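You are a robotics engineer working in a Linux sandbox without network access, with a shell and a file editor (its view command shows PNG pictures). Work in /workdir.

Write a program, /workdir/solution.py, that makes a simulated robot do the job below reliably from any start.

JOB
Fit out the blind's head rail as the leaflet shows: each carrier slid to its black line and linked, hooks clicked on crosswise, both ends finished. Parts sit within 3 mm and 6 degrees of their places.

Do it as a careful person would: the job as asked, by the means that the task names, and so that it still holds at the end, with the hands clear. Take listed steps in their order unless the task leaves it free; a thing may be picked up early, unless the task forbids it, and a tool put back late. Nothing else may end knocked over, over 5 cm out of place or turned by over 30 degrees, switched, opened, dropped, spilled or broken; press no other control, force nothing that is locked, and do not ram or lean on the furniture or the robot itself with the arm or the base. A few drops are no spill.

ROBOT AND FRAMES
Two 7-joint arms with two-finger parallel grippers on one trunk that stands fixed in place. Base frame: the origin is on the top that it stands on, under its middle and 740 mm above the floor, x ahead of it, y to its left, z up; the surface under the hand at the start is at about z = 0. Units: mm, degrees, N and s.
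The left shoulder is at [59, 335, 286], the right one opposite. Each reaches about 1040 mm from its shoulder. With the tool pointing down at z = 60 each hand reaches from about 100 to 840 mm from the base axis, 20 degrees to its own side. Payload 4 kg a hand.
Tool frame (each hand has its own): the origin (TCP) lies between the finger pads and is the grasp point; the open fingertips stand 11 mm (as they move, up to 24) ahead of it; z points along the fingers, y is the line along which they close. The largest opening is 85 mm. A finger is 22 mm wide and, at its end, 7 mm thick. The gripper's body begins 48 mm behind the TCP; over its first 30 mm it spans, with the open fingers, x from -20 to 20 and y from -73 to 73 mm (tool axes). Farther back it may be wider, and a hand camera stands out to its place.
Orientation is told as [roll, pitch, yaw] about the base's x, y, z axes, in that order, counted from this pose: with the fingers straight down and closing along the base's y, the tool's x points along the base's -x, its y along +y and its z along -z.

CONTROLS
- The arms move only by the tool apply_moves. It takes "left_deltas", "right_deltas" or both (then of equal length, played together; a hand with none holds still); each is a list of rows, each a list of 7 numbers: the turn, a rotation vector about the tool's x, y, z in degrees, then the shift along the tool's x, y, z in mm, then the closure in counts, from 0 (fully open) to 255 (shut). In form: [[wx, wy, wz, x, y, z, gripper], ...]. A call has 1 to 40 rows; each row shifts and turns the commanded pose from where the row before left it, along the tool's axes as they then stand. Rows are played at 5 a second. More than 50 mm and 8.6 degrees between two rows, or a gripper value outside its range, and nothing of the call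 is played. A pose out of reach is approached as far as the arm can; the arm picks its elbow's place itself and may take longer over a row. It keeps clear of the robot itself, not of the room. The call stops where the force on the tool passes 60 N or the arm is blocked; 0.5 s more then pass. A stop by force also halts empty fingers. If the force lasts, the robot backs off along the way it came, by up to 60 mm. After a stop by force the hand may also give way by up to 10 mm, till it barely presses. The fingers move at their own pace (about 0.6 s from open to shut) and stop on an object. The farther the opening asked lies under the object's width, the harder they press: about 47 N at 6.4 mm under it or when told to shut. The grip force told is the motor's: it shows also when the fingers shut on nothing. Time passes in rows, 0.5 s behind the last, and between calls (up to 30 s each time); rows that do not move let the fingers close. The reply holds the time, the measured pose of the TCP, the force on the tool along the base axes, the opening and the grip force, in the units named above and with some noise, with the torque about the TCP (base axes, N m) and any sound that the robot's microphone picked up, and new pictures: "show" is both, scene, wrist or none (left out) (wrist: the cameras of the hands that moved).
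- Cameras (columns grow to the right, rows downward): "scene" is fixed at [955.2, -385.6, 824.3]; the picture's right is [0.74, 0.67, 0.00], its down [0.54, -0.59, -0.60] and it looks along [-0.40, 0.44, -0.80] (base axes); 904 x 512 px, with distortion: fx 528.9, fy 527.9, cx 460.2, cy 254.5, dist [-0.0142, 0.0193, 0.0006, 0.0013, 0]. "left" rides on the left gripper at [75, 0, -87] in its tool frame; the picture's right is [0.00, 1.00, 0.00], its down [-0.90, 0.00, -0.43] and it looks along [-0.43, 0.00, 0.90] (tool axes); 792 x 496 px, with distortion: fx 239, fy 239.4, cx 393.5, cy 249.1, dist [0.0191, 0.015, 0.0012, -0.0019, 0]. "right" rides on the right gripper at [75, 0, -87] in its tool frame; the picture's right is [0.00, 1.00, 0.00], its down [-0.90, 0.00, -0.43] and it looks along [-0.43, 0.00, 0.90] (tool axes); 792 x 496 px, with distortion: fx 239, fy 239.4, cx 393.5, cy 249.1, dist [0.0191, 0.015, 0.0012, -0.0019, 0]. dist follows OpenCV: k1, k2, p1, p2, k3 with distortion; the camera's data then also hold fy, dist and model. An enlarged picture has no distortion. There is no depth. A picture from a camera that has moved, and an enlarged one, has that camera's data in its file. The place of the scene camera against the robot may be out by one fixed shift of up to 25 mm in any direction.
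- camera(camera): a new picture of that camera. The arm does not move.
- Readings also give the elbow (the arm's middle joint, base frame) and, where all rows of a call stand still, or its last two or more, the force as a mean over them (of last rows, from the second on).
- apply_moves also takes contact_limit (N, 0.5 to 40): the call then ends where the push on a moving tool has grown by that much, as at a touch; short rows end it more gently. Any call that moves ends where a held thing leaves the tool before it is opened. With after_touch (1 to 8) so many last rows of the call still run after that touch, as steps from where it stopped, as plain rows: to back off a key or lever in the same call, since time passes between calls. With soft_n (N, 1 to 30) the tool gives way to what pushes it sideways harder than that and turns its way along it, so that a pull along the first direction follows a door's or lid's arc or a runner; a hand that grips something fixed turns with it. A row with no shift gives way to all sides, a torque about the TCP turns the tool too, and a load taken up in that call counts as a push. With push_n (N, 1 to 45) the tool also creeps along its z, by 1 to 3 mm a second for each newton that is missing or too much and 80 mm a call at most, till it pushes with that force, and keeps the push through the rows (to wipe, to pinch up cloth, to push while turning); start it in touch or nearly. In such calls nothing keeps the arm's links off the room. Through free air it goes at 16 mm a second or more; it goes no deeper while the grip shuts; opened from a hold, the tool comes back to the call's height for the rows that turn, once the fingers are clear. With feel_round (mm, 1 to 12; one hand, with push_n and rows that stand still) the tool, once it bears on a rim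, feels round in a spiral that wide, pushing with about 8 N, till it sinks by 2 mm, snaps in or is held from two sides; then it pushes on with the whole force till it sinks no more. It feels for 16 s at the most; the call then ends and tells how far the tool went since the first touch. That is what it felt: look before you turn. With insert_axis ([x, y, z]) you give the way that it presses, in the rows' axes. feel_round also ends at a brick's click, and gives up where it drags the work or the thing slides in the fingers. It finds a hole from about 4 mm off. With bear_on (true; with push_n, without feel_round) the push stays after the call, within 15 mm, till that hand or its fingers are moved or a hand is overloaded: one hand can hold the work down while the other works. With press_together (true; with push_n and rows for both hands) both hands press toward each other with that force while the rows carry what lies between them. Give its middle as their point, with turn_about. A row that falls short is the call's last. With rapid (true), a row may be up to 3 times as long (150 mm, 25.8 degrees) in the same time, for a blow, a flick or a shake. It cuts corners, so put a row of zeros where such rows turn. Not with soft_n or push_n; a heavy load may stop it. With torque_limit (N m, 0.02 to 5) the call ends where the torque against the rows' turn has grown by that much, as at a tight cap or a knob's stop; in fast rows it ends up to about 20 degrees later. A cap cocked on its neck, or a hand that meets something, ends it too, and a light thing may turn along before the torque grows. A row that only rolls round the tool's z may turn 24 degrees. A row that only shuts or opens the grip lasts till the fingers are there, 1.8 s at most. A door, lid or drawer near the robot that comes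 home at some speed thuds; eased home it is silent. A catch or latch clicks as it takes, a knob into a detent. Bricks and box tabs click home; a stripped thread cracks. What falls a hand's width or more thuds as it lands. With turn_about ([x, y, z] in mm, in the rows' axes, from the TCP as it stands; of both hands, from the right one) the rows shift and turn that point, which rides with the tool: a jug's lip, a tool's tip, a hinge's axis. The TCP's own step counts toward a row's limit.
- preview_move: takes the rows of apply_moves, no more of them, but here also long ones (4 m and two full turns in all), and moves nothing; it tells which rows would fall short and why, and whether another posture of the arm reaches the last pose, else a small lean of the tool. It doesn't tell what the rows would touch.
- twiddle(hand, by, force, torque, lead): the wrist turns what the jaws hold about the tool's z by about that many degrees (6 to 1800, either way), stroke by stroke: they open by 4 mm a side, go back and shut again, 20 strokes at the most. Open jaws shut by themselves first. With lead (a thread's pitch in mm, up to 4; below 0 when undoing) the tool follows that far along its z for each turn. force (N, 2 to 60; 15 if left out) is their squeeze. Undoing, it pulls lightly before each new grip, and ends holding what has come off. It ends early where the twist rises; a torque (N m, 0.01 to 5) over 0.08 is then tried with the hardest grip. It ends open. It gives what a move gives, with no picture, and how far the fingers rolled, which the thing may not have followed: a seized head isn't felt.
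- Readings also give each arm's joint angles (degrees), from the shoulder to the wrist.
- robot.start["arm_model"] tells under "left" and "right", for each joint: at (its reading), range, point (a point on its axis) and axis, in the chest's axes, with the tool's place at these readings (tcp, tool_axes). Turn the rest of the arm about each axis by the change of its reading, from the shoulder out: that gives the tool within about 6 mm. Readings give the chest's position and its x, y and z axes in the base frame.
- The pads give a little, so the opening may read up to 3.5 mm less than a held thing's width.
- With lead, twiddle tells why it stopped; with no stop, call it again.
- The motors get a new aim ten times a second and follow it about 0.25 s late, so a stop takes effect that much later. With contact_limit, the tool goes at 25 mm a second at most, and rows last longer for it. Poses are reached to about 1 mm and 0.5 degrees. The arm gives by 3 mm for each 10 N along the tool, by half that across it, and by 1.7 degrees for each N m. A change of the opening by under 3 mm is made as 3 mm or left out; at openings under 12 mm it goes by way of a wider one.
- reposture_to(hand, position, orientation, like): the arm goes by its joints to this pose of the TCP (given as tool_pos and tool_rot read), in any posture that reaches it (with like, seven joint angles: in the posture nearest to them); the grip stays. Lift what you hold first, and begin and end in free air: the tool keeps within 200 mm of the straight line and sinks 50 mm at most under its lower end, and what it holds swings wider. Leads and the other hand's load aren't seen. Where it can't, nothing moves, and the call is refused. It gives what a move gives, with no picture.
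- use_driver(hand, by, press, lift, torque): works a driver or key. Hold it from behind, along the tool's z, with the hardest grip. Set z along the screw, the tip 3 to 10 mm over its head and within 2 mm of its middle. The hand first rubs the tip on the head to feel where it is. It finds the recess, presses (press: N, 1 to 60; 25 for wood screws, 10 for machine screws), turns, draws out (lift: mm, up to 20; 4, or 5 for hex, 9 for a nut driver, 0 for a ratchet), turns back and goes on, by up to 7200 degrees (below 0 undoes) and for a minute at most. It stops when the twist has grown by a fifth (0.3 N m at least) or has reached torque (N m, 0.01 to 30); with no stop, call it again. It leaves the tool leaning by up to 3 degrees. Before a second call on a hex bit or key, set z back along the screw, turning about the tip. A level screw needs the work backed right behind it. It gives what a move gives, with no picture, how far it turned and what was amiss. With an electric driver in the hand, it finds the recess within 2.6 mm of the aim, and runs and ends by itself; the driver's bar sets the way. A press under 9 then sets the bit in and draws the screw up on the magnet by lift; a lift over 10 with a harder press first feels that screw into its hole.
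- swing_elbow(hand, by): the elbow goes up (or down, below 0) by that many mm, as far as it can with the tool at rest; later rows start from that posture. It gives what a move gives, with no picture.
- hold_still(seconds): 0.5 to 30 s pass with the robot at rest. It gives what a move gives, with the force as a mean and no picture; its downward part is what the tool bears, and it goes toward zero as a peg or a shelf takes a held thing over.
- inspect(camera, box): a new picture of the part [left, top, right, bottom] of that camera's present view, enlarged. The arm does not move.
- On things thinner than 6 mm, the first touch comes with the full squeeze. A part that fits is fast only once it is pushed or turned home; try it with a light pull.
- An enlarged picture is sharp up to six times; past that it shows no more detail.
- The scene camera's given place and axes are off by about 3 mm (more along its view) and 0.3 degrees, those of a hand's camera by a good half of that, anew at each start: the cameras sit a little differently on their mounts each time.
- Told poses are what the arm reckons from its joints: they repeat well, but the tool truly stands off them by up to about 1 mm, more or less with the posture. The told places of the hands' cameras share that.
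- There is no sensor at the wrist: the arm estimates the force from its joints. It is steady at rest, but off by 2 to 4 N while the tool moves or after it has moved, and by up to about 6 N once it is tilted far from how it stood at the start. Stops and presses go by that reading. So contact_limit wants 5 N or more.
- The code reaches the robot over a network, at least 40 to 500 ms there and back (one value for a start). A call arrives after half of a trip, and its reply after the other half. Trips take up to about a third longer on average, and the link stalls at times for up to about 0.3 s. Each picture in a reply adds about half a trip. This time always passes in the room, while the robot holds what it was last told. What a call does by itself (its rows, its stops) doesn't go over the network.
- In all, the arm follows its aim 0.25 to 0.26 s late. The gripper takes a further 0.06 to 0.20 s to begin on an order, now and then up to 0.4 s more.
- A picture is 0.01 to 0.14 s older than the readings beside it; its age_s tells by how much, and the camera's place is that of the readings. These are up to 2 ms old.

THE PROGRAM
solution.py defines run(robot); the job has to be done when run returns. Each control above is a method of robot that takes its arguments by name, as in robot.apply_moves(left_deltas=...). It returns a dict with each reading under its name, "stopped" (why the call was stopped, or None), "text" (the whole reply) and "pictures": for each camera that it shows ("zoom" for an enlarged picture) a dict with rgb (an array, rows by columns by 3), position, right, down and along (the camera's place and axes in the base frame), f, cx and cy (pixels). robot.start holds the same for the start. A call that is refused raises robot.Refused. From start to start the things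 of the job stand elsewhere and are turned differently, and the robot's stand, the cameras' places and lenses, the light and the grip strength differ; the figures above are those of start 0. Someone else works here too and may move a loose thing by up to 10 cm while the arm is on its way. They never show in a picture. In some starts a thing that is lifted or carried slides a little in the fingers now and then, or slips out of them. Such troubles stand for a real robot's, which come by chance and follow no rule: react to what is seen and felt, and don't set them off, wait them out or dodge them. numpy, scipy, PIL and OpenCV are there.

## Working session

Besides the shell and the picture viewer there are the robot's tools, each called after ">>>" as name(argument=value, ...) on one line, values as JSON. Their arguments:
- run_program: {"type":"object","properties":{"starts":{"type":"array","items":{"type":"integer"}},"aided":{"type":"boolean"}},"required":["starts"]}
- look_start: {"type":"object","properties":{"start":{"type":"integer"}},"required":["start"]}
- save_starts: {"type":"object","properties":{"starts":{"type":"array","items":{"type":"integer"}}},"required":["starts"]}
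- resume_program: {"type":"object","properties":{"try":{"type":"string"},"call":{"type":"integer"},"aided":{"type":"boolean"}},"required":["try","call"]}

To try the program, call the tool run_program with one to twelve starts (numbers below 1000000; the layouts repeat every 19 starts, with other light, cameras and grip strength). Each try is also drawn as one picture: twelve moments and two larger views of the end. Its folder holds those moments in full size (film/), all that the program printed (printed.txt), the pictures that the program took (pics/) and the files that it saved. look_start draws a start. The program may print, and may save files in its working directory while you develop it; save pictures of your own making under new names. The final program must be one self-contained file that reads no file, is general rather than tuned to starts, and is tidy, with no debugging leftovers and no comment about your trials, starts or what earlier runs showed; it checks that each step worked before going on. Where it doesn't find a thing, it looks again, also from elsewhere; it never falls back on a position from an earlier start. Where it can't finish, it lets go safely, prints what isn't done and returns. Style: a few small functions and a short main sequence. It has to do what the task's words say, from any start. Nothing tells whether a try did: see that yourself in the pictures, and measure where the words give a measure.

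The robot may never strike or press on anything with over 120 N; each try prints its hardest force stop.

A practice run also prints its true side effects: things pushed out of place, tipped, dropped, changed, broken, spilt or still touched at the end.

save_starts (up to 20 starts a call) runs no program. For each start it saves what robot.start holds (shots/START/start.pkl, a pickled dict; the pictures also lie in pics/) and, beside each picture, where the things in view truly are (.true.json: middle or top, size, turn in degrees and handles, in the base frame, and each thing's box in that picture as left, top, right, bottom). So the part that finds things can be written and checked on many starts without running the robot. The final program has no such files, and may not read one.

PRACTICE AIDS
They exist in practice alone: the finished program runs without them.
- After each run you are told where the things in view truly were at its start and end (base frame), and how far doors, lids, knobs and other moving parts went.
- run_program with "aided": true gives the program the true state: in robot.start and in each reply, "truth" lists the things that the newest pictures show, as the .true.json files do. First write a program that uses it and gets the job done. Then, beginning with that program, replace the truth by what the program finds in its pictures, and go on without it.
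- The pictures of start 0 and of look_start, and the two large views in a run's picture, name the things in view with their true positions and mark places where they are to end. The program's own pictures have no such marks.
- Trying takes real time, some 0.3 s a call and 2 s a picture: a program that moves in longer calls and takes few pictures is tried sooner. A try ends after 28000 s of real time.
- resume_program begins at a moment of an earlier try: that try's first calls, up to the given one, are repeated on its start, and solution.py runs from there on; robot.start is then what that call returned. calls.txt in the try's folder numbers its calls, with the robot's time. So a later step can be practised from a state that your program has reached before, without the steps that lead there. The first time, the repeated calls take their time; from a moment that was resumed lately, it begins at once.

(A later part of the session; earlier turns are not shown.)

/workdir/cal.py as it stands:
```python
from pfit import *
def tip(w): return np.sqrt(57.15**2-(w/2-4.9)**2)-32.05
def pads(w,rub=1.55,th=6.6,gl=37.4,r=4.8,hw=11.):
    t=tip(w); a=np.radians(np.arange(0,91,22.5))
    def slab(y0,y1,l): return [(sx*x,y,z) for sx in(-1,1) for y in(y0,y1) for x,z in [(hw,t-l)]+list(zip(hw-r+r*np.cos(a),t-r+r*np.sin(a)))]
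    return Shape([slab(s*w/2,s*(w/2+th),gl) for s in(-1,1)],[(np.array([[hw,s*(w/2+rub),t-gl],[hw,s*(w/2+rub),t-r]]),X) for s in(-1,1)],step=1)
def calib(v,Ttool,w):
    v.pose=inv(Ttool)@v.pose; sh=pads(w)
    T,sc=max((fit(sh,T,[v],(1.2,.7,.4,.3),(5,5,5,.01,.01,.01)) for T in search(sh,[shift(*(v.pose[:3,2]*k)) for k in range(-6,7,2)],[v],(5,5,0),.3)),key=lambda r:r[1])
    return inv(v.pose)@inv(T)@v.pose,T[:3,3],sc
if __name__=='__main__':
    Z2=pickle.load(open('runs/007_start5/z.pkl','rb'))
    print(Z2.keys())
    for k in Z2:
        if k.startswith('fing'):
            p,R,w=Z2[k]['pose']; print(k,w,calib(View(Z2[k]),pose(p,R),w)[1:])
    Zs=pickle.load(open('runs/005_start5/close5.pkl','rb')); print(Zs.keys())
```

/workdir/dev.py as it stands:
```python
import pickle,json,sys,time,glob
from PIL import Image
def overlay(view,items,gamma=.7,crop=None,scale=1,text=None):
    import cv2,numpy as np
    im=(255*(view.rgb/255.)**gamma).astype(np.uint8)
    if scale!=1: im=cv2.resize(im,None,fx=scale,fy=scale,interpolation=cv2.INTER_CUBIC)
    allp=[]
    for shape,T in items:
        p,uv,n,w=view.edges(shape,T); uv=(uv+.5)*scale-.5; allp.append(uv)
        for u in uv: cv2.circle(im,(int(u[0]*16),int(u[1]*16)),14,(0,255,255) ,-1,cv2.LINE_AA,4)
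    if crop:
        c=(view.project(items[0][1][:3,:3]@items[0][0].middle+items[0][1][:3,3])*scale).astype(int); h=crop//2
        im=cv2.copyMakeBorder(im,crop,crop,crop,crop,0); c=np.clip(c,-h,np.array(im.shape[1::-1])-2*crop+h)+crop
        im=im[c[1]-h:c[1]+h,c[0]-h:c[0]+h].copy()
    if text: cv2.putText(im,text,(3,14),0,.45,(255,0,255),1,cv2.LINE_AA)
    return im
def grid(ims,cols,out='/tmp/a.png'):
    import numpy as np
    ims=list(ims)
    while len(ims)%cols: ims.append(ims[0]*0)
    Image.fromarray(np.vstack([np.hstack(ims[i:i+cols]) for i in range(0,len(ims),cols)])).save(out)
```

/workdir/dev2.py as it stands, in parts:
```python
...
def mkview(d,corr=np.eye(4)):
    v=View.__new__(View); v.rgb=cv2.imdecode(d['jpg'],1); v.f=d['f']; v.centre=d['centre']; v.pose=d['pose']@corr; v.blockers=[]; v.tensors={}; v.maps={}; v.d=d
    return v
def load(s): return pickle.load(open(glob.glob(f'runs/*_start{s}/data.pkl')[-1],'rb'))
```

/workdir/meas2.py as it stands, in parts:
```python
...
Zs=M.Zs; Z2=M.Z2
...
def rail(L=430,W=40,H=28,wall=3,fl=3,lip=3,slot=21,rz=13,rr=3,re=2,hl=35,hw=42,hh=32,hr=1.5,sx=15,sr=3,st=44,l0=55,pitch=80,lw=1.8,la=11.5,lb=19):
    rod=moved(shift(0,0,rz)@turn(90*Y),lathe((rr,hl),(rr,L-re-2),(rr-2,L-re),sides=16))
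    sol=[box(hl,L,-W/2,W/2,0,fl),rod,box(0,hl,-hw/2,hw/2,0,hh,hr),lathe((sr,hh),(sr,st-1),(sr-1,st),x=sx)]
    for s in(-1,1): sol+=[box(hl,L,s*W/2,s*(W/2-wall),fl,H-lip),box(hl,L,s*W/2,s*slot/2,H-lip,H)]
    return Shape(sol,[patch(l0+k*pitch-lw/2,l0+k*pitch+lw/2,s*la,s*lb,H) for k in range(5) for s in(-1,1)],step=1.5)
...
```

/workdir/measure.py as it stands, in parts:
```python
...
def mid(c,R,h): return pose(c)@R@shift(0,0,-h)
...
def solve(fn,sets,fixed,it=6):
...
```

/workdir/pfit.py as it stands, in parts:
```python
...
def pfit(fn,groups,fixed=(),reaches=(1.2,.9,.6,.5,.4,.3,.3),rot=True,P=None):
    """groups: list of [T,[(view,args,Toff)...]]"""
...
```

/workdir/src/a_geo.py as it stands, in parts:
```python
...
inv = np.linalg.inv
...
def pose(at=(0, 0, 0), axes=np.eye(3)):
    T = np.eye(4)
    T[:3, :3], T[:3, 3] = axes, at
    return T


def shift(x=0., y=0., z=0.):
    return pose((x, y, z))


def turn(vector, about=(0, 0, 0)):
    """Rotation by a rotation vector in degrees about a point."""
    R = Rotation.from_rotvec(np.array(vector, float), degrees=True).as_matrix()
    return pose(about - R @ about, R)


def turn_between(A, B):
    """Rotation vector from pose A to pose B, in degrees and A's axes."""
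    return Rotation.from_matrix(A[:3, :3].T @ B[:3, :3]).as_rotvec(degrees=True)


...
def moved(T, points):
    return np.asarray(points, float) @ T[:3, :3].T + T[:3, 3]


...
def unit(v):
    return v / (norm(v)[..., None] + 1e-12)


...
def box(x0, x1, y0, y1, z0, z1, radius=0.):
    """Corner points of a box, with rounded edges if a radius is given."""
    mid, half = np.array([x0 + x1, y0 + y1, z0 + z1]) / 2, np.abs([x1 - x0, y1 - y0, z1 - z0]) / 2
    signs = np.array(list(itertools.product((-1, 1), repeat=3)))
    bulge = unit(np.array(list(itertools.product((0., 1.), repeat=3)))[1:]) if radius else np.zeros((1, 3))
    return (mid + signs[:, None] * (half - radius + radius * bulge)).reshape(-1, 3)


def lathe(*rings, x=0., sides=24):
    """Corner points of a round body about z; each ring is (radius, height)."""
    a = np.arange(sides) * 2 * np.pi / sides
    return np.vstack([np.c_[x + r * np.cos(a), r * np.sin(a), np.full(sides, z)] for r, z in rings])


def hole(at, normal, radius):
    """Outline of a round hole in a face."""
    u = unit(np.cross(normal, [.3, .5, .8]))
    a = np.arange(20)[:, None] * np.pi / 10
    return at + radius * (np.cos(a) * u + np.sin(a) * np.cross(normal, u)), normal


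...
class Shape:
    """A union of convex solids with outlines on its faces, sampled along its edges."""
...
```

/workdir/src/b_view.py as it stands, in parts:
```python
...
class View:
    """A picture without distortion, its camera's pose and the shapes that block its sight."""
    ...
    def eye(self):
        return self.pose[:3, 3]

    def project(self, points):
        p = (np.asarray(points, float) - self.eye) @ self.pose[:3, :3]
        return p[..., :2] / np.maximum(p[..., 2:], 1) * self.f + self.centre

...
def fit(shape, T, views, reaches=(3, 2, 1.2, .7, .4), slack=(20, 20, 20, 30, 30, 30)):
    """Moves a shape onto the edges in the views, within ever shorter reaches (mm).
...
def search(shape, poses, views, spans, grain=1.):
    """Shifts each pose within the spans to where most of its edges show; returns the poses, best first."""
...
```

View /tmp/a.png

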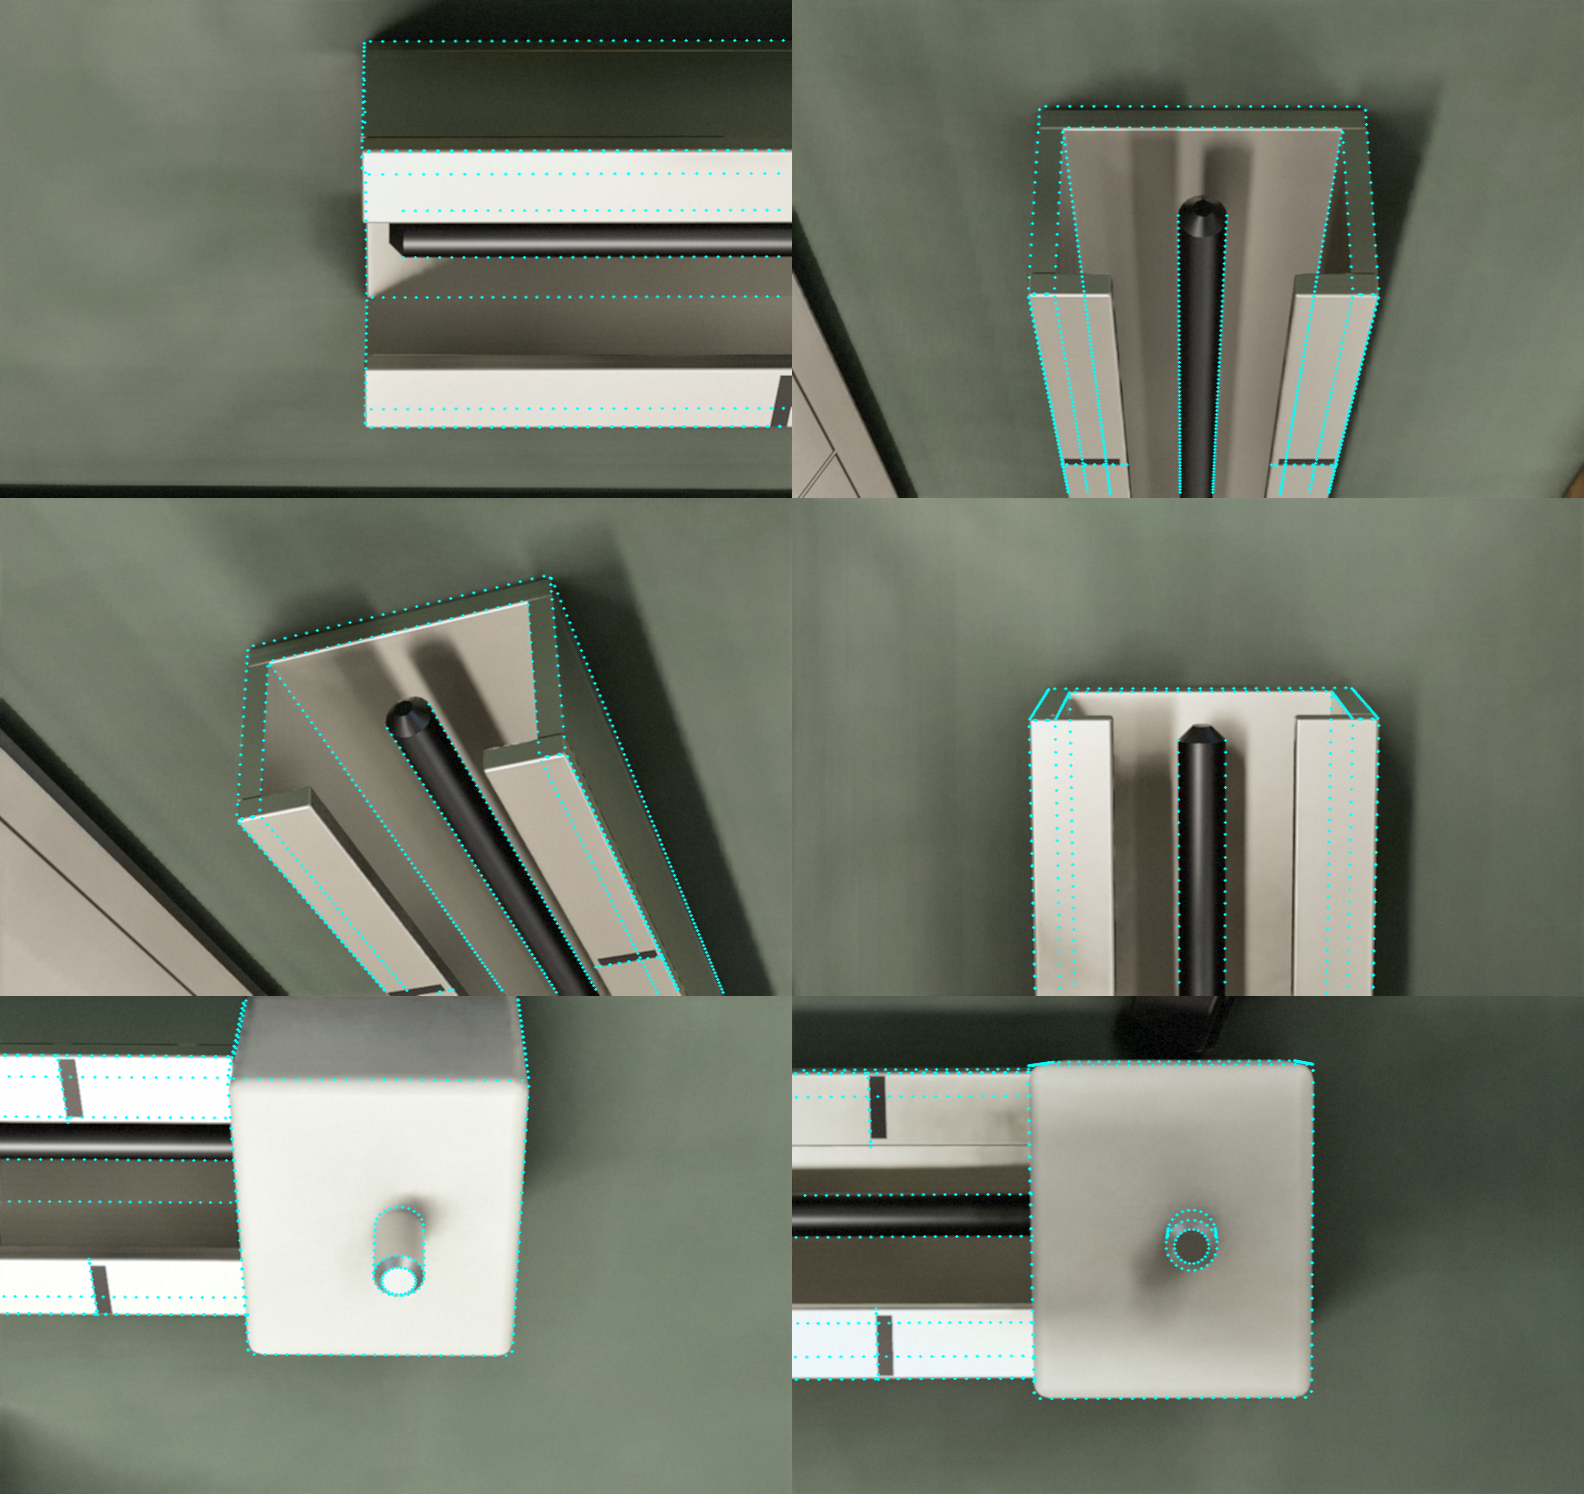

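```bash
cd /workdir && cat > t1.py <<'E'
from meas2 import *
def tri(obs):
    A=np.zeros((3,3));b=np.zeros(3)
    for v,uv in obs:
        d=unit(v.pose[:3,:3]@np.r_[(np.array(uv)-v.centre)/v.f,1]); P=np.eye(3)-np.outer(d,d); A+=P; b+=P@v.eye
    p=np.linalg.solve(A,b); return p,[np.round(v.project(p)-uv,1) for v,uv in obs]
V={k:View(Zs[k],C5) for k in Zs if k[:4] in('rail','head')}
a,b,c,d,e,f=V.values()
for v in V.values(): print(v.eye,v.f)
print('lip outer L',tri([(b,(238,295)),(c,(240,820-498)),(d,(239,720-498))]))
print('lip inner L',tri([(b,(321,295)),(c,(311,806-498)),(d,(321,720-498))]))
print('lip inner R',tri([(b,(503,295)),(c,(486,769-498)),(d,(504,720-498))]))
print('lip outer R',tri([(b,(585,295)),(c,(565,753-498)),(d,(585,720-498))]))
print('floor in L',tri([(b,(271,129)),(c,(269,663-498)),(d,(278,693-498))]))
print('floor in R',tri([(b,(550,129)),(c,(529,601-498)),(d,(540,693-498))]))
print('rod tip',tri([(b,(410,205)),(c,(405,707-498)),(d,(410,725-498))]))
print('spindle',tri([(e,(398,1281-996)),(f,(399,1246-996))]))
print('line',tri([(e,(66,1060-996)),(f,(85,1077-996))]))
print('line',tri([(e,(104,1313-996)),(f,(93,1375-996))]))
print('head',tri([(e,(380,1354-996)),(f,(380,1397-996))]))
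E
python t1.py
```

```text
[469.26 192.52 157.69] 1435.5
[367.98 339.09 102.87] 1436.5
[417.15 323.24 115.66] 1436.5
[367.08 221.68 187.53] 1435.5
[ 470.75 -219.99  171.99] 1436.5
[ 394.56 -218.99  202.74] 1435.5
lip outer L (array([350.75, 195.34,  26.42]), [array([ 0.5, -0.5]), array([-1.6,  0.4]), array([1.1, 0.7])])
lip inner L (array([360.02, 195.43,  26.52]), [array([-0.7,  0. ]), array([0.1, 0. ]), array([ 0.7, -0. ])])
lip inner R (array([380.85, 195.29,  26.3 ]), [array([ 1.1, -1. ]), array([-1.9,  1. ]), array([0.8, 0.6])])
lip outer R (array([390.04, 195.34,  26.35]), [array([ 0.2, -0.8]), array([-0.7,  0.8]), array([0.6, 0.2])])
floor in L (array([353.44, 195.24,   3.65]), [array([-0.3, -0. ]), array([0.1, 0.1]), array([ 0.2, -0. ])])
floor in R (array([387.3 , 195.19,   3.54]), [array([ 0. , -0.4]), array([0.1, 0.4]), array([ 0. , -0.1])])
rod tip (array([370.37, 192.48,  12.84]), [array([0.6, 0.6]), array([-1.4, -0.8]), array([0.5, 0.6])])
spindle (array([ 371.85, -218.9 ,   43.35]), [array([0.1, 0. ]), array([-0.1, -0. ])])
line (array([ 390.44, -180.56,   26.11]), [array([-0.2,  0. ]), array([0.2, 0. ])])
line (array([ 353.18, -180.43,   26.15]), [array([-0.4,  0. ]), array([0.4, 0. ])])
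head (array([ 351.8 , -216.51,   32.52]), [array([0.1, 0. ]), array([-0.1, -0. ])])
```

```bash
cd /workdir && cat > t1.py <<'E'
from meas2 import *
T0=pose([371.1,-19.7,0])@turn(90.2*Z)@shift(-215)
P=dict(W=39.6,H=26.3,wall=2.9,fl=3.4,lip=2.8,slot=20.8,hh=32.5,l0=54.2,sx=15.8,st=43.5,la=11.3,lb=18.8,re=2.8,hl=35.5)
vs=[View(Zs[k],C5) for k in Zs if k[:4] in('rail','head')]
G=[[T0,[(v,()) for v in vs]]]
for s in (19,22,26,29):
    D=load(s); C={d['side']:calib(mkview(d),d['T'],50.3)[0] for d in D['fing'][::2]}
    t=[t for t in D['truth'] if 'rail' in t['name']][0]
    T=pose([*t['centre'][:2],0])@turn(t['yaw']*Z)@shift(-215)
    for d in D['survey'][1::2]:
        v=mkview(d,C[d['side']]); T1,sc=fit(rail(**P),T,[v],(3,2,1.2,.7),(9,9,.01,.01,.01,3)); print(s,d['side'],(inv(T)@T1)[:3,3],turn_between(T,T1),round(sc,2)); G.append([T1,[(v,())]])
P=pfit(rail,G[:1],['L','pitch'],(.7,.6,.5,.4,.3,.3),P=P)
print(G[0][0])
sh=rail(**P)
grid([overlay(v,[(sh,G[0][0])]) for v in vs[1:3]+vs[4:]],2)
pfit(rail,G[1:],[k for k in P if k not in('pitch','l0','L')],(1,.7,.7,.6),P=P)
E
python t1.py
```

```text
19 left [-1.47  0.53  0.  ] [0.   0.   0.14] 0.77
19 right [ 0.53  0.85 -0.  ] [ 0.   -0.   -0.08] 0.79
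22 left [ 2.   0.4 -0. ] [-0.   -0.    0.06] 0.75
22 right [-0.66 -0.87  0.  ] [-0.    0.    0.17] 0.75
26 left [-1.28 -1.78  0.  ] [0.   0.   0.47] 0.71
26 right [ 3.13 -4.19  0.  ] [-0.    0.    0.87] 0.58
29 left [-0.42  1.17 -0.  ] [-0.   -0.    0.03] 0.78
29 right [-0.7   0.27  0.  ] [-0.    0.    0.15] 0.8
rail {'L': 430.0, 'W': 39.68, 'H': 25.96, 'wall': 2.9, 'fl': 3.16, 'lip': 2.57, 'slot': 20.93, 'rz': 12.83, 'rr': 2.92, 're': 2.8, 'hl': 34.74, 'hw': 41.22, 'hh': 31.46, 'hr': -0.14, 'sx': 15.6, 'sr': 2.89, 'st': 43.1, 'l0': 54.02, 'pitch': 80.0, 'lw': 1.88, 'la': 11.36, 'lb': 18.93} score 0.66
[[  -0.     -1.      0.    371.72]
 [   1.     -0.     -0.   -234.48]
 [   0.      0.      1.     -0.03]
 [   0.      0.      0.      1.  ]]
rail {'L': 428.74, 'W': 39.68, 'H': 25.96, 'wall': 2.9, 'fl': 3.16, 'lip': 2.57, 'slot': 20.93, 'rz': 12.83, 'rr': 2.92, 're': 2.8, 'hl': 34.74, 'hw': 41.22, 'hh': 31.46, 'hr': -0.14, 'sx': 15.6, 'sr': 2.89, 'st': 43.1, 'l0': 52.42, 'pitch': 79.93, 'lw': 1.88, 'la': 11.36, 'lb': 18.93} score 0.67
```

View /tmp/a.png

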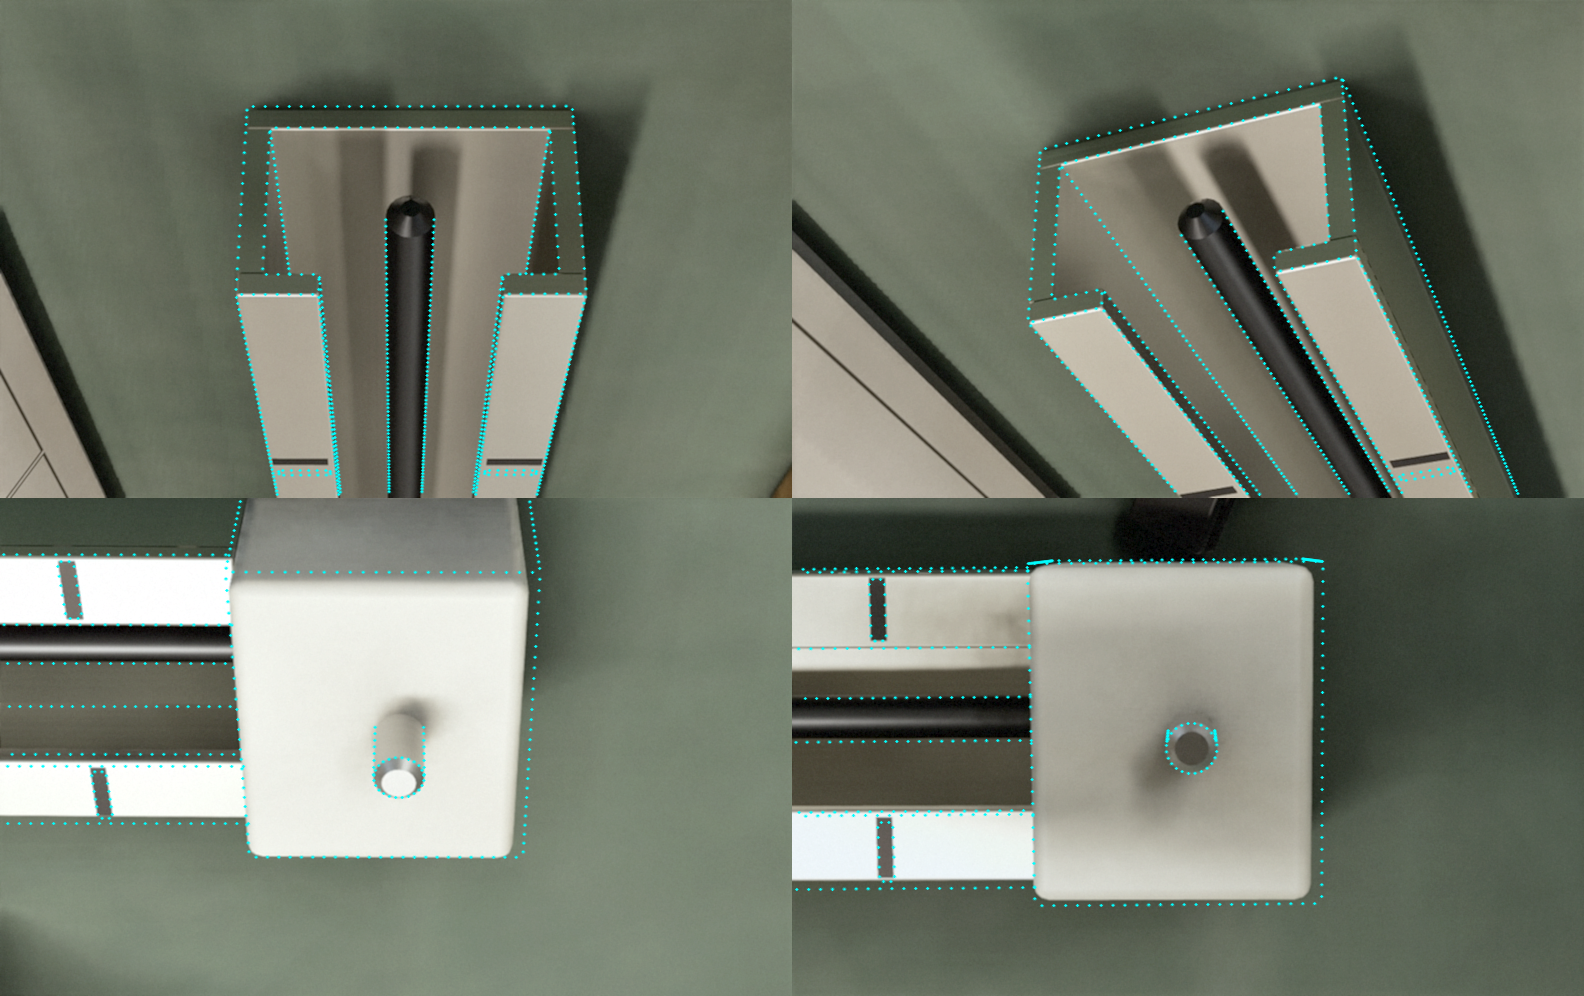

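```bash
cd /workdir && cat > t1.py <<'E'
from meas2 import *
P=dict(W=39.6,H=26.1,wall=2.9,fl=3.2,lip=2.6,slot=20.9,hh=32,l0=53,sx=15,st=43.5,la=11.3,lb=18.9,re=2.8,hl=34,hw=41.6)
rows=[]
for s in (19,22,26,29):
    D=load(s); C={d['side']:calib(mkview(d),d['T'],50.3)[0] for d in D['fing'][::2]}
    t=[t for t in D['truth'] if 'rail' in t['name']][0]; print(t['size'],[x['size'] for x in D['truth'] if 'link' in x['name']][0])
    T=pose([*t['centre'][:2],0])@turn(t['yaw']*Z)@shift(-215)
    for d in D['survey'][1::2]:
        v=mkview(d,C[d['side']]); T1,sc=fit(rail(**P),T,[v],(3,2,1.2,.7),(9,9,.01,.01,.01,3))
        xs,ys=np.meshgrid(np.arange(-10,440,.3),np.arange(-25,25,.3))
        uv=v.project(moved(T1,np.dstack([xs,ys,xs*0+26.1]))).astype(np.float32)
        im=cv2.remap(v.rgb,uv,None,cv2.INTER_CUBIC); rows.append(im)
        g=im.mean(2)[(abs(abs(ys[:,0])-15)<2.5)].mean(0); gm=cv2.medianBlur(g.astype(np.uint8)[None],31)[0].astype(float)
        dk=np.maximum(gm-g-10,0); out=[]
        for k in range(5):
            m=abs(xs[0]-53-80*k)<9
            if dk[m].sum()>50: out.append(round((dk[m]*xs[0][m]).sum()/dk[m].sum(),1))
        print(s,d['side'],np.array(out))
grid(rows,1)
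E
python t1.py
```

```text
[430.0, 42.0, 44.0] [67.0, 13.0, 14.0]
19 left [ 55.4 136.4 217.3 298.1]
19 right [298.8 379.6]
[430.0, 42.0, 44.0] [67.0, 13.0, 14.0]
22 left [137.1 217.6 298.3 379.1]
22 right [ 54.7 135.5]
[430.0, 42.0, 44.0] [67.0, 13.0, 14.0]
26 left [ 55.3 136.1 216.8]
26 right [214.1 295.1]
[430.0, 42.0, 44.0] [67.0, 13.0, 14.0]
29 left [217.5 298.3 379.1]
29 right [ 54.6 135.5]
```

View /tmp/a.png

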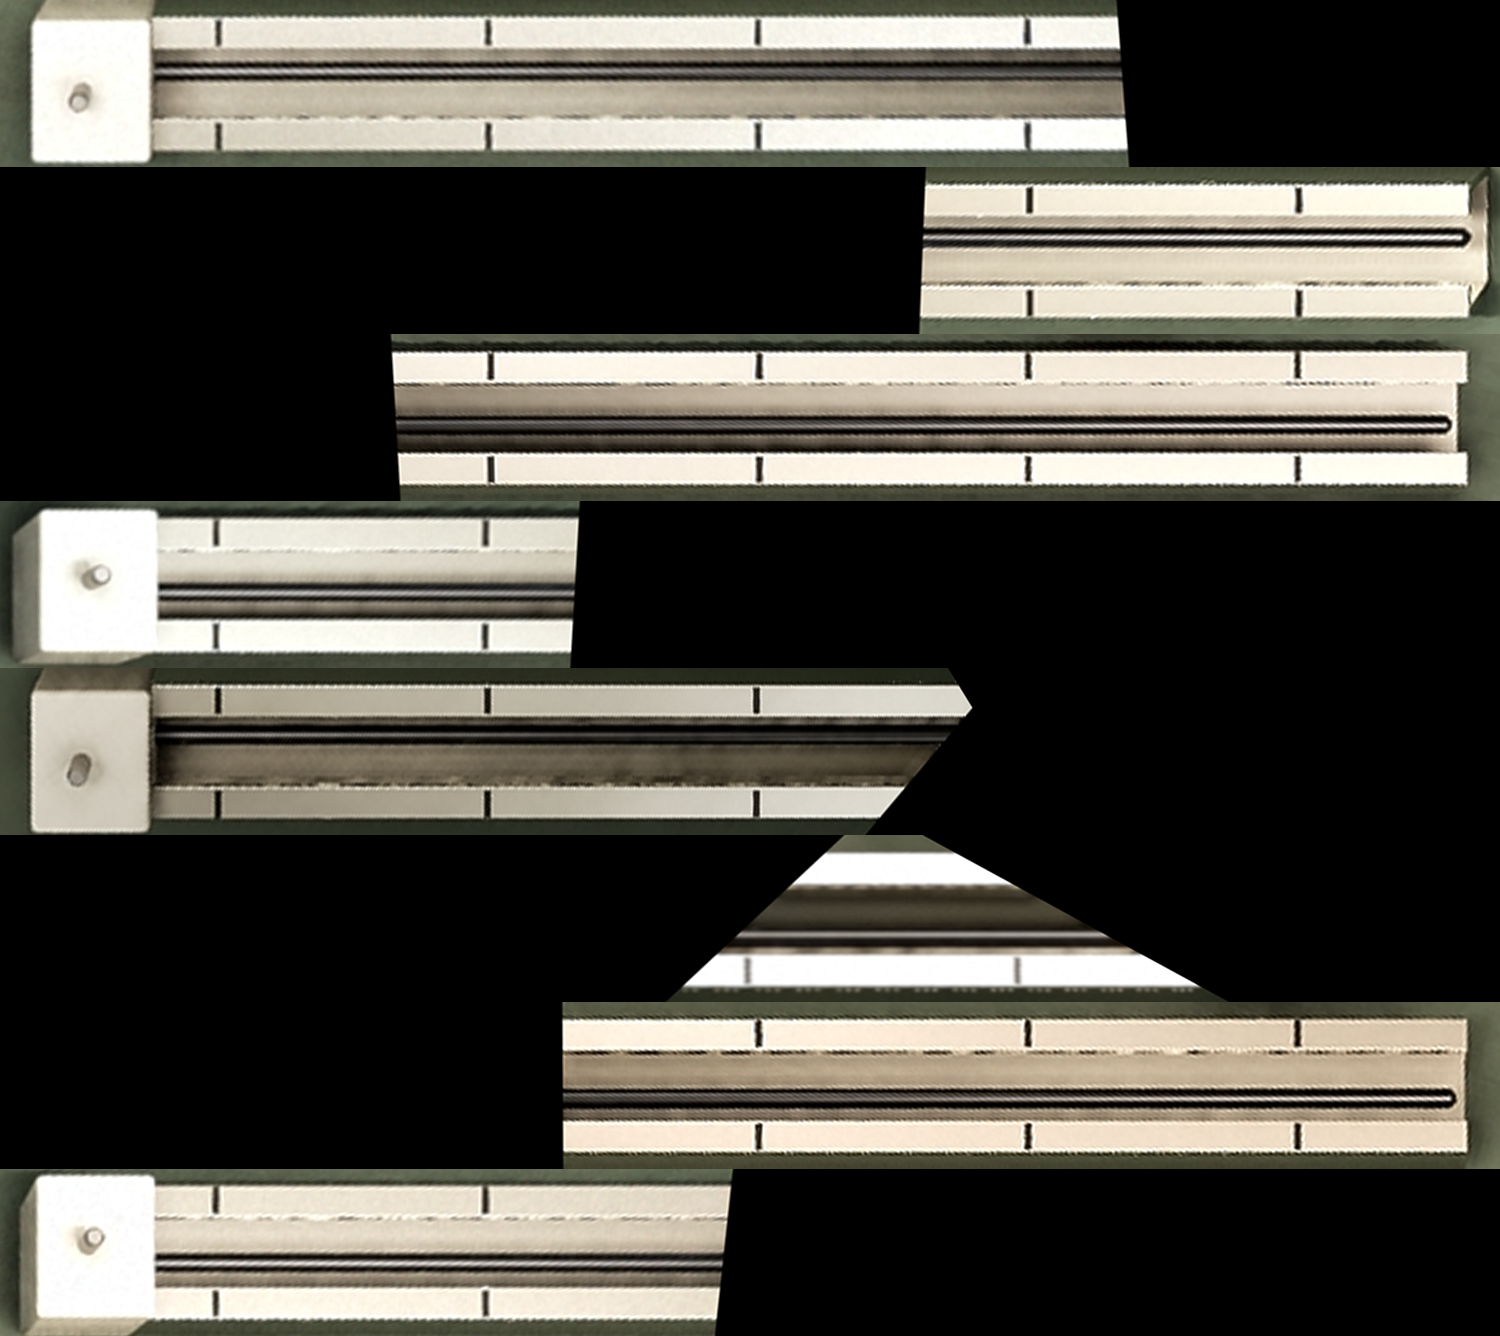

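```bash
cd /workdir && cat > t1.py <<'E'
from meas2 import *
from measure import carrier,stop,plug,link,hook,eye,mid
def V(Zs,p): return [View(Zs[k],C5) for k in Zs if k.startswith(p)]
o=[]
def go(fn,vs,T,P,fixed=(),n=2):
    sh=fn(**P)
    T,s=max((fit(sh,t,vs) for t in search(sh,[T@turn(a*Z,sh.middle) for a in(-10,0,10)],vs,(20,20,4))),key=lambda r:r[1]); print(fn.__name__,s,moved(T,sh.middle),T[:3,3],T[:3,2])
    for v in vs:
        T1,s=fit(sh,T,[v],(1,.6,.4),(1,1,1,.2,.2,.2)); print('  ',(T1-T)[:3,3],round(s,2),end=''); v.pose=T@inv(T1)@v.pose
    print()
    G=[[T,[(v,()) for v in vs]]]
    P=pfit(fn,G,fixed,(.8,.6,.5,.4,.3,.3),P=P)
    for v in vs[:n]: o.append(overlay(v,[(fn(**P),G[0][0])],crop=400))
go(carrier,V(Zs,'carrier'),mid([482,310,32.5],turn(-136*Z),24.5),dict(hb=19.5,rc=4.8,hz=9.3,hr=3.9,px=14.4,rp=2.2),n=4)
go(stop,V(Zs,'stop')[1:],mid([638,77,7],turn(-18*Z)@turn(90*Y),18),dict(hb=19.3,hz=9.1,hr=3.8),n=3)
go(plug,V(Zs,'plug'),mid([572,215,24],turn(90*Z),16),dict(z0=4,z1=22.5,hr=4),n=4)
go(eye,V(Z2,'eye'),mid([530,100,16],turn(160*Z)@turn(90*Y)@turn(15*Z),16),dict(rr=6.7,rz=25,ri=3.6),n=1)
grid(o,4)
E
python t1.py
```

```text
carrier 0.6762047489707961 [481.67 310.79  32.97] [481.55 310.78   8.47] [0.01 0.   1.  ]
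   [-0.16 -0.15 -0.22] 0.83   [ 0.23  0.2  -0.04] 0.68   [ 0.03  0.27 -0.17] 0.69   [-0.44 -0.07 -0.47] 0.74
carrier {'L': 35.91, 'W': 32.97, 'hb': 17.87, 'nw': 19.0, 'H': 35.31, 'rc': 4.77, 'hc': 39.87, 'rs': 3.0, 'top': 48.27, 'px': 14.44, 'rp': 2.2, 'hp': 40.24, 'hz': 8.79, 'hr': 3.88, 'r': 0.9, 'sc': 1.01, 'pc': 1.97} score 0.8
stop 0.6262654474900929 [638.45  77.74   7.48] [621.27  83.11   7.1 ] [ 0.95 -0.3   0.02]
   [-0.03  0.1   0.16] 0.64   [ 0.05  0.07 -0.21] 0.76   [-0.42  0.16 -0.  ] 0.72
stop {'L': 13.88, 'W': 33.11, 'hb': 19.65, 'nw': 19.02, 'H': 36.22, 'hz': 9.55, 'hr': 3.89, 'r': 1.73} score 0.68
plug 0.7414387525858346 [571.87 215.88  24.39] [572.1  216.18   8.4 ] [-0.01 -0.02  1.  ]
   [-0.11 -0.07 -0.13] 0.76   [ 0.1   0.14 -0.09] 0.72   [ 0.01  0.3  -0.21] 0.79   [ 0.01 -0.01  0.  ] 0.77
plug {'t': 11.93, 'W': 41.27, 'H': 31.44, 'l': 11.77, 'w': 32.77, 'z0': 4.32, 'z1': 21.68, 'hz': 12.66, 'hr': 3.9, 'r': 0.01, 'r2': 0.03} score 0.76
eye 0.4524444456335887 [529.32  78.84  16.31] [543.6   71.97  16.46] [-0.9   0.43 -0.01]
   [-0.03 -0.04  0.07] 0.5   [ 0.07 -0.08 -0.14] 0.5   [-0.02 -0.27  0.02] 0.43   [ 0.07 -0.03  0.04] 0.44
eye {'R': 7.97, 'h': 18.83, 'c': 1.25, 'rr': 6.77, 'rz': 25.15, 'rt': 1.49, 'ri': 3.51, 'hr': 4.08} score 0.43
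```

View /tmp/a.png

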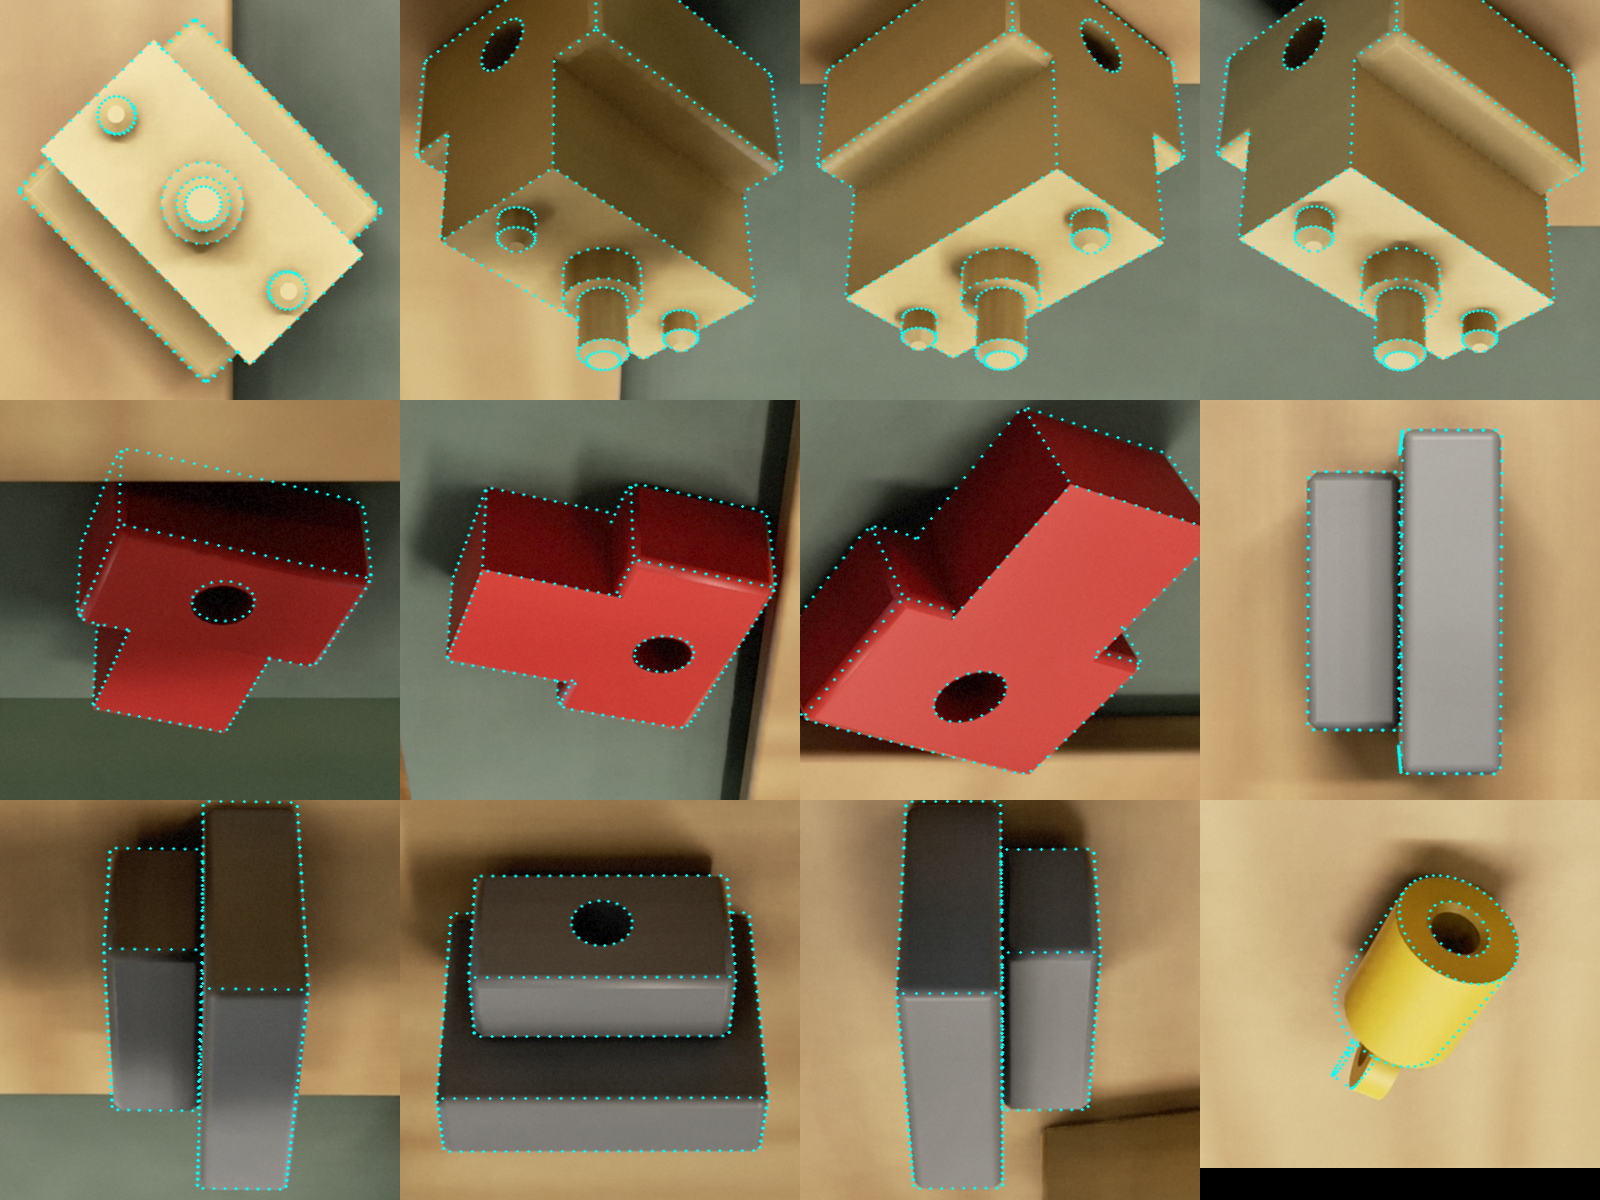

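```bash
cd /workdir && cat > t1.py <<'E'
from meas2 import *
from measure import carrier,stop,plug,link,hook,eye,mid
def V(Zs,p,C=C5): return [View(Zs[k],C) for k in Zs if k.startswith(p)]
o=[]
def go(fn,vs,Ts,P,fixed=(),n=2,free=1):
    sh=fn(**P)
    T,s=max((fit(sh,t,vs) for t in search(sh,Ts,vs,(25,25,4))[:6]),key=lambda r:r[1]); print(fn.__name__,s,moved(T,sh.middle),T[:3,3],T[:3,2])
    for v in vs:
        T1,s=fit(sh,T,[v],(3,2,1,.6,.4) if free>1 else (1,.6,.4),(free,free,free,.2,.2,.2)); print('  ',(T1-T)[:3,3],round(s,2),end=''); v.pose=T@inv(T1)@v.pose
    print()
    G=[[T,[(v,()) for v in vs]]]
    P=pfit(fn,G,fixed,(.8,.6,.5,.4,.3,.3),P=P)
    for v in vs[:n]: o.append(overlay(v,[(fn(**P),G[0][0])],crop=400,gamma=.5))
def carrier2(L=36,W=32.6,zb=.5,hb=18.6,pc=1.7,pt=.9,hp=41,hz=9.5):
    return Shape([box(-L/2,L/2,-W/2,W/2,zb,hb),box(-18,18,-9.5,9.5,hb-3,36),lathe((4.8,36),(4.8,40.6)),lathe((3,40.6),(3,48),(2,49))]+[lathe((2.2,36),(2.2,hp-pc),(pt,hp),x=s*14.45) for s in(-1,1)],[hole(np.array([s*18,0,hz]),s*X,3.9) for s in(-1,1)])
go(carrier2,V(Zs,'carrier'),[mid([482,310,32.5],turn(-136*Z),24.5)],{},n=0)
go(stop,V(Zs,'stop')[1:],[mid([638,77,7],turn(-18*Z)@turn(90*Y),18)],dict(hb=19,hz=9.4,hr=3.8,r=0),['r'],n=0)
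go(eye,V(Z2,'eye'),[mid([530,80,16],turn(a*Z)@turn(90*Y)@turn(b*Z),16) for a in range(130,190,8) for b in range(0,180,20)],dict(rr=6.7,rz=25,ri=3.6),n=4)
I=np.eye(4)
go(link,V(Zs,'link',I),[mid([555,-302,15],turn(95*Z),7)],dict(r=0,s1=31,sw=5.8),['r','L'],n=2,free=4)
go(hook,V(Zs,'hookly',I),[mid([508,-236,16],turn(-6*Z)@turn(109*Y),16.5)],dict(),['R'],n=4,free=4)
go(hook,V(Zs,'hookup',I),[mid([498,-338,24.5],turn(91*Z),16.5)],dict(),['R'],n=2,free=4)
grid(o,4)
E
python t1.py
```

```text
carrier2 0.6903316283207839 [481.82 310.88  33.17] [481.85 310.95   8.42] [-0. -0.  1.]
   [-0.22 -0.2  -0.13] 0.87   [ 0.17  0.11 -0.03] 0.72   [-0.02  0.27 -0.18] 0.74   [-0.23 -0.15 -0.29] 0.71
carrier2 {'L': 35.81, 'W': 32.84, 'zb': 1.33, 'hb': 18.14, 'pc': 1.75, 'pt': 0.58, 'hp': 40.7, 'hz': 9.59} score 0.83
stop 0.527065585862587 [638.49  77.7    7.4 ] [621.34  83.16   7.07] [ 0.95 -0.3   0.02]
   [-0.03  0.2   0.01] 0.54   [ 0.03  0.06 -0.12] 0.61   [-0.5   0.2   0.12] 0.58
stop {'L': 13.68, 'W': 32.41, 'hb': 18.83, 'nw': 19.07, 'H': 35.81, 'hz': 9.1, 'hr': 3.89, 'r': 0.0} score 0.57
eye 0.7068372434264103 [528.59  77.52  16.43] [543.48  72.1   16.47] [-0.94  0.34 -0.  ]
   [-0.08 -0.   -0.09] 0.8   [-0.04 -0.05  0.04] 0.76   [ 0.16 -0.13 -0.17] 0.71   [0.03 0.08 0.13] 0.66
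eye {'R': 7.98, 'h': 18.38, 'c': 1.5, 'rr': 6.95, 'rz': 25.23, 'rt': 2.02, 'ri': 3.96, 'hr': 4.09} score 0.88
link 0.6769498833025224 [ 555.07 -302.95   14.63] [ 555.07 -302.95    7.63] [-0.  0.  1.]
   [-0.24  0.52 -3.39] 0.9   [ 2.86  0.48 -2.4 ] 0.87   [-0.07  2.73 -2.31] 0.86   [-2.68 -0.12 -2.45] 0.88
link {'L': 67.0, 'W': 13.05, 't': 3.95, 'bl': 23.68, 'H': 13.71, 's0': 20.9, 's1': 31.07, 'sw': 5.73, 'r': 0.0} score 0.86
hook 0.6304684589849021 [ 508.73 -236.64   15.27] [ 493.26 -234.81   20.69] [ 0.94 -0.11 -0.33]
   [-0.47  0.17 -3.12] 0.85   [ 2.52  0.2  -1.63] 0.81   [-0.27  2.48 -2.  ] 0.74   [-3.59 -0.11 -2.38] 0.74
hook {'R': 13.5, 't': 3.02, 'rh': 7.01, 'hh': 12.54, 'c': 0.05, 'H': 32.91, 'b0': 0.93, 'b1': 3.05, 'bw': 12.06, 'hr': 4.08} score 0.81
hook 0.5944862209779594 [ 497.93 -338.24   24.1 ] [ 498.03 -338.17    7.6 ] [-0.01 -0.    1.  ]
   [-0.42  0.23 -2.64] 0.75   [ 2.23  0.1  -1.63] 0.7   [ 0.01  2.58 -2.26] 0.82   [-1.09 -0.22 -1.02] 0.72
hook {'R': 13.5, 't': 2.83, 'rh': 6.95, 'hh': 12.2, 'c': 0.96, 'H': 32.78, 'b0': 0.84, 'b1': 3.07, 'bw': 11.94, 'hr': 4.0} score 0.76
```

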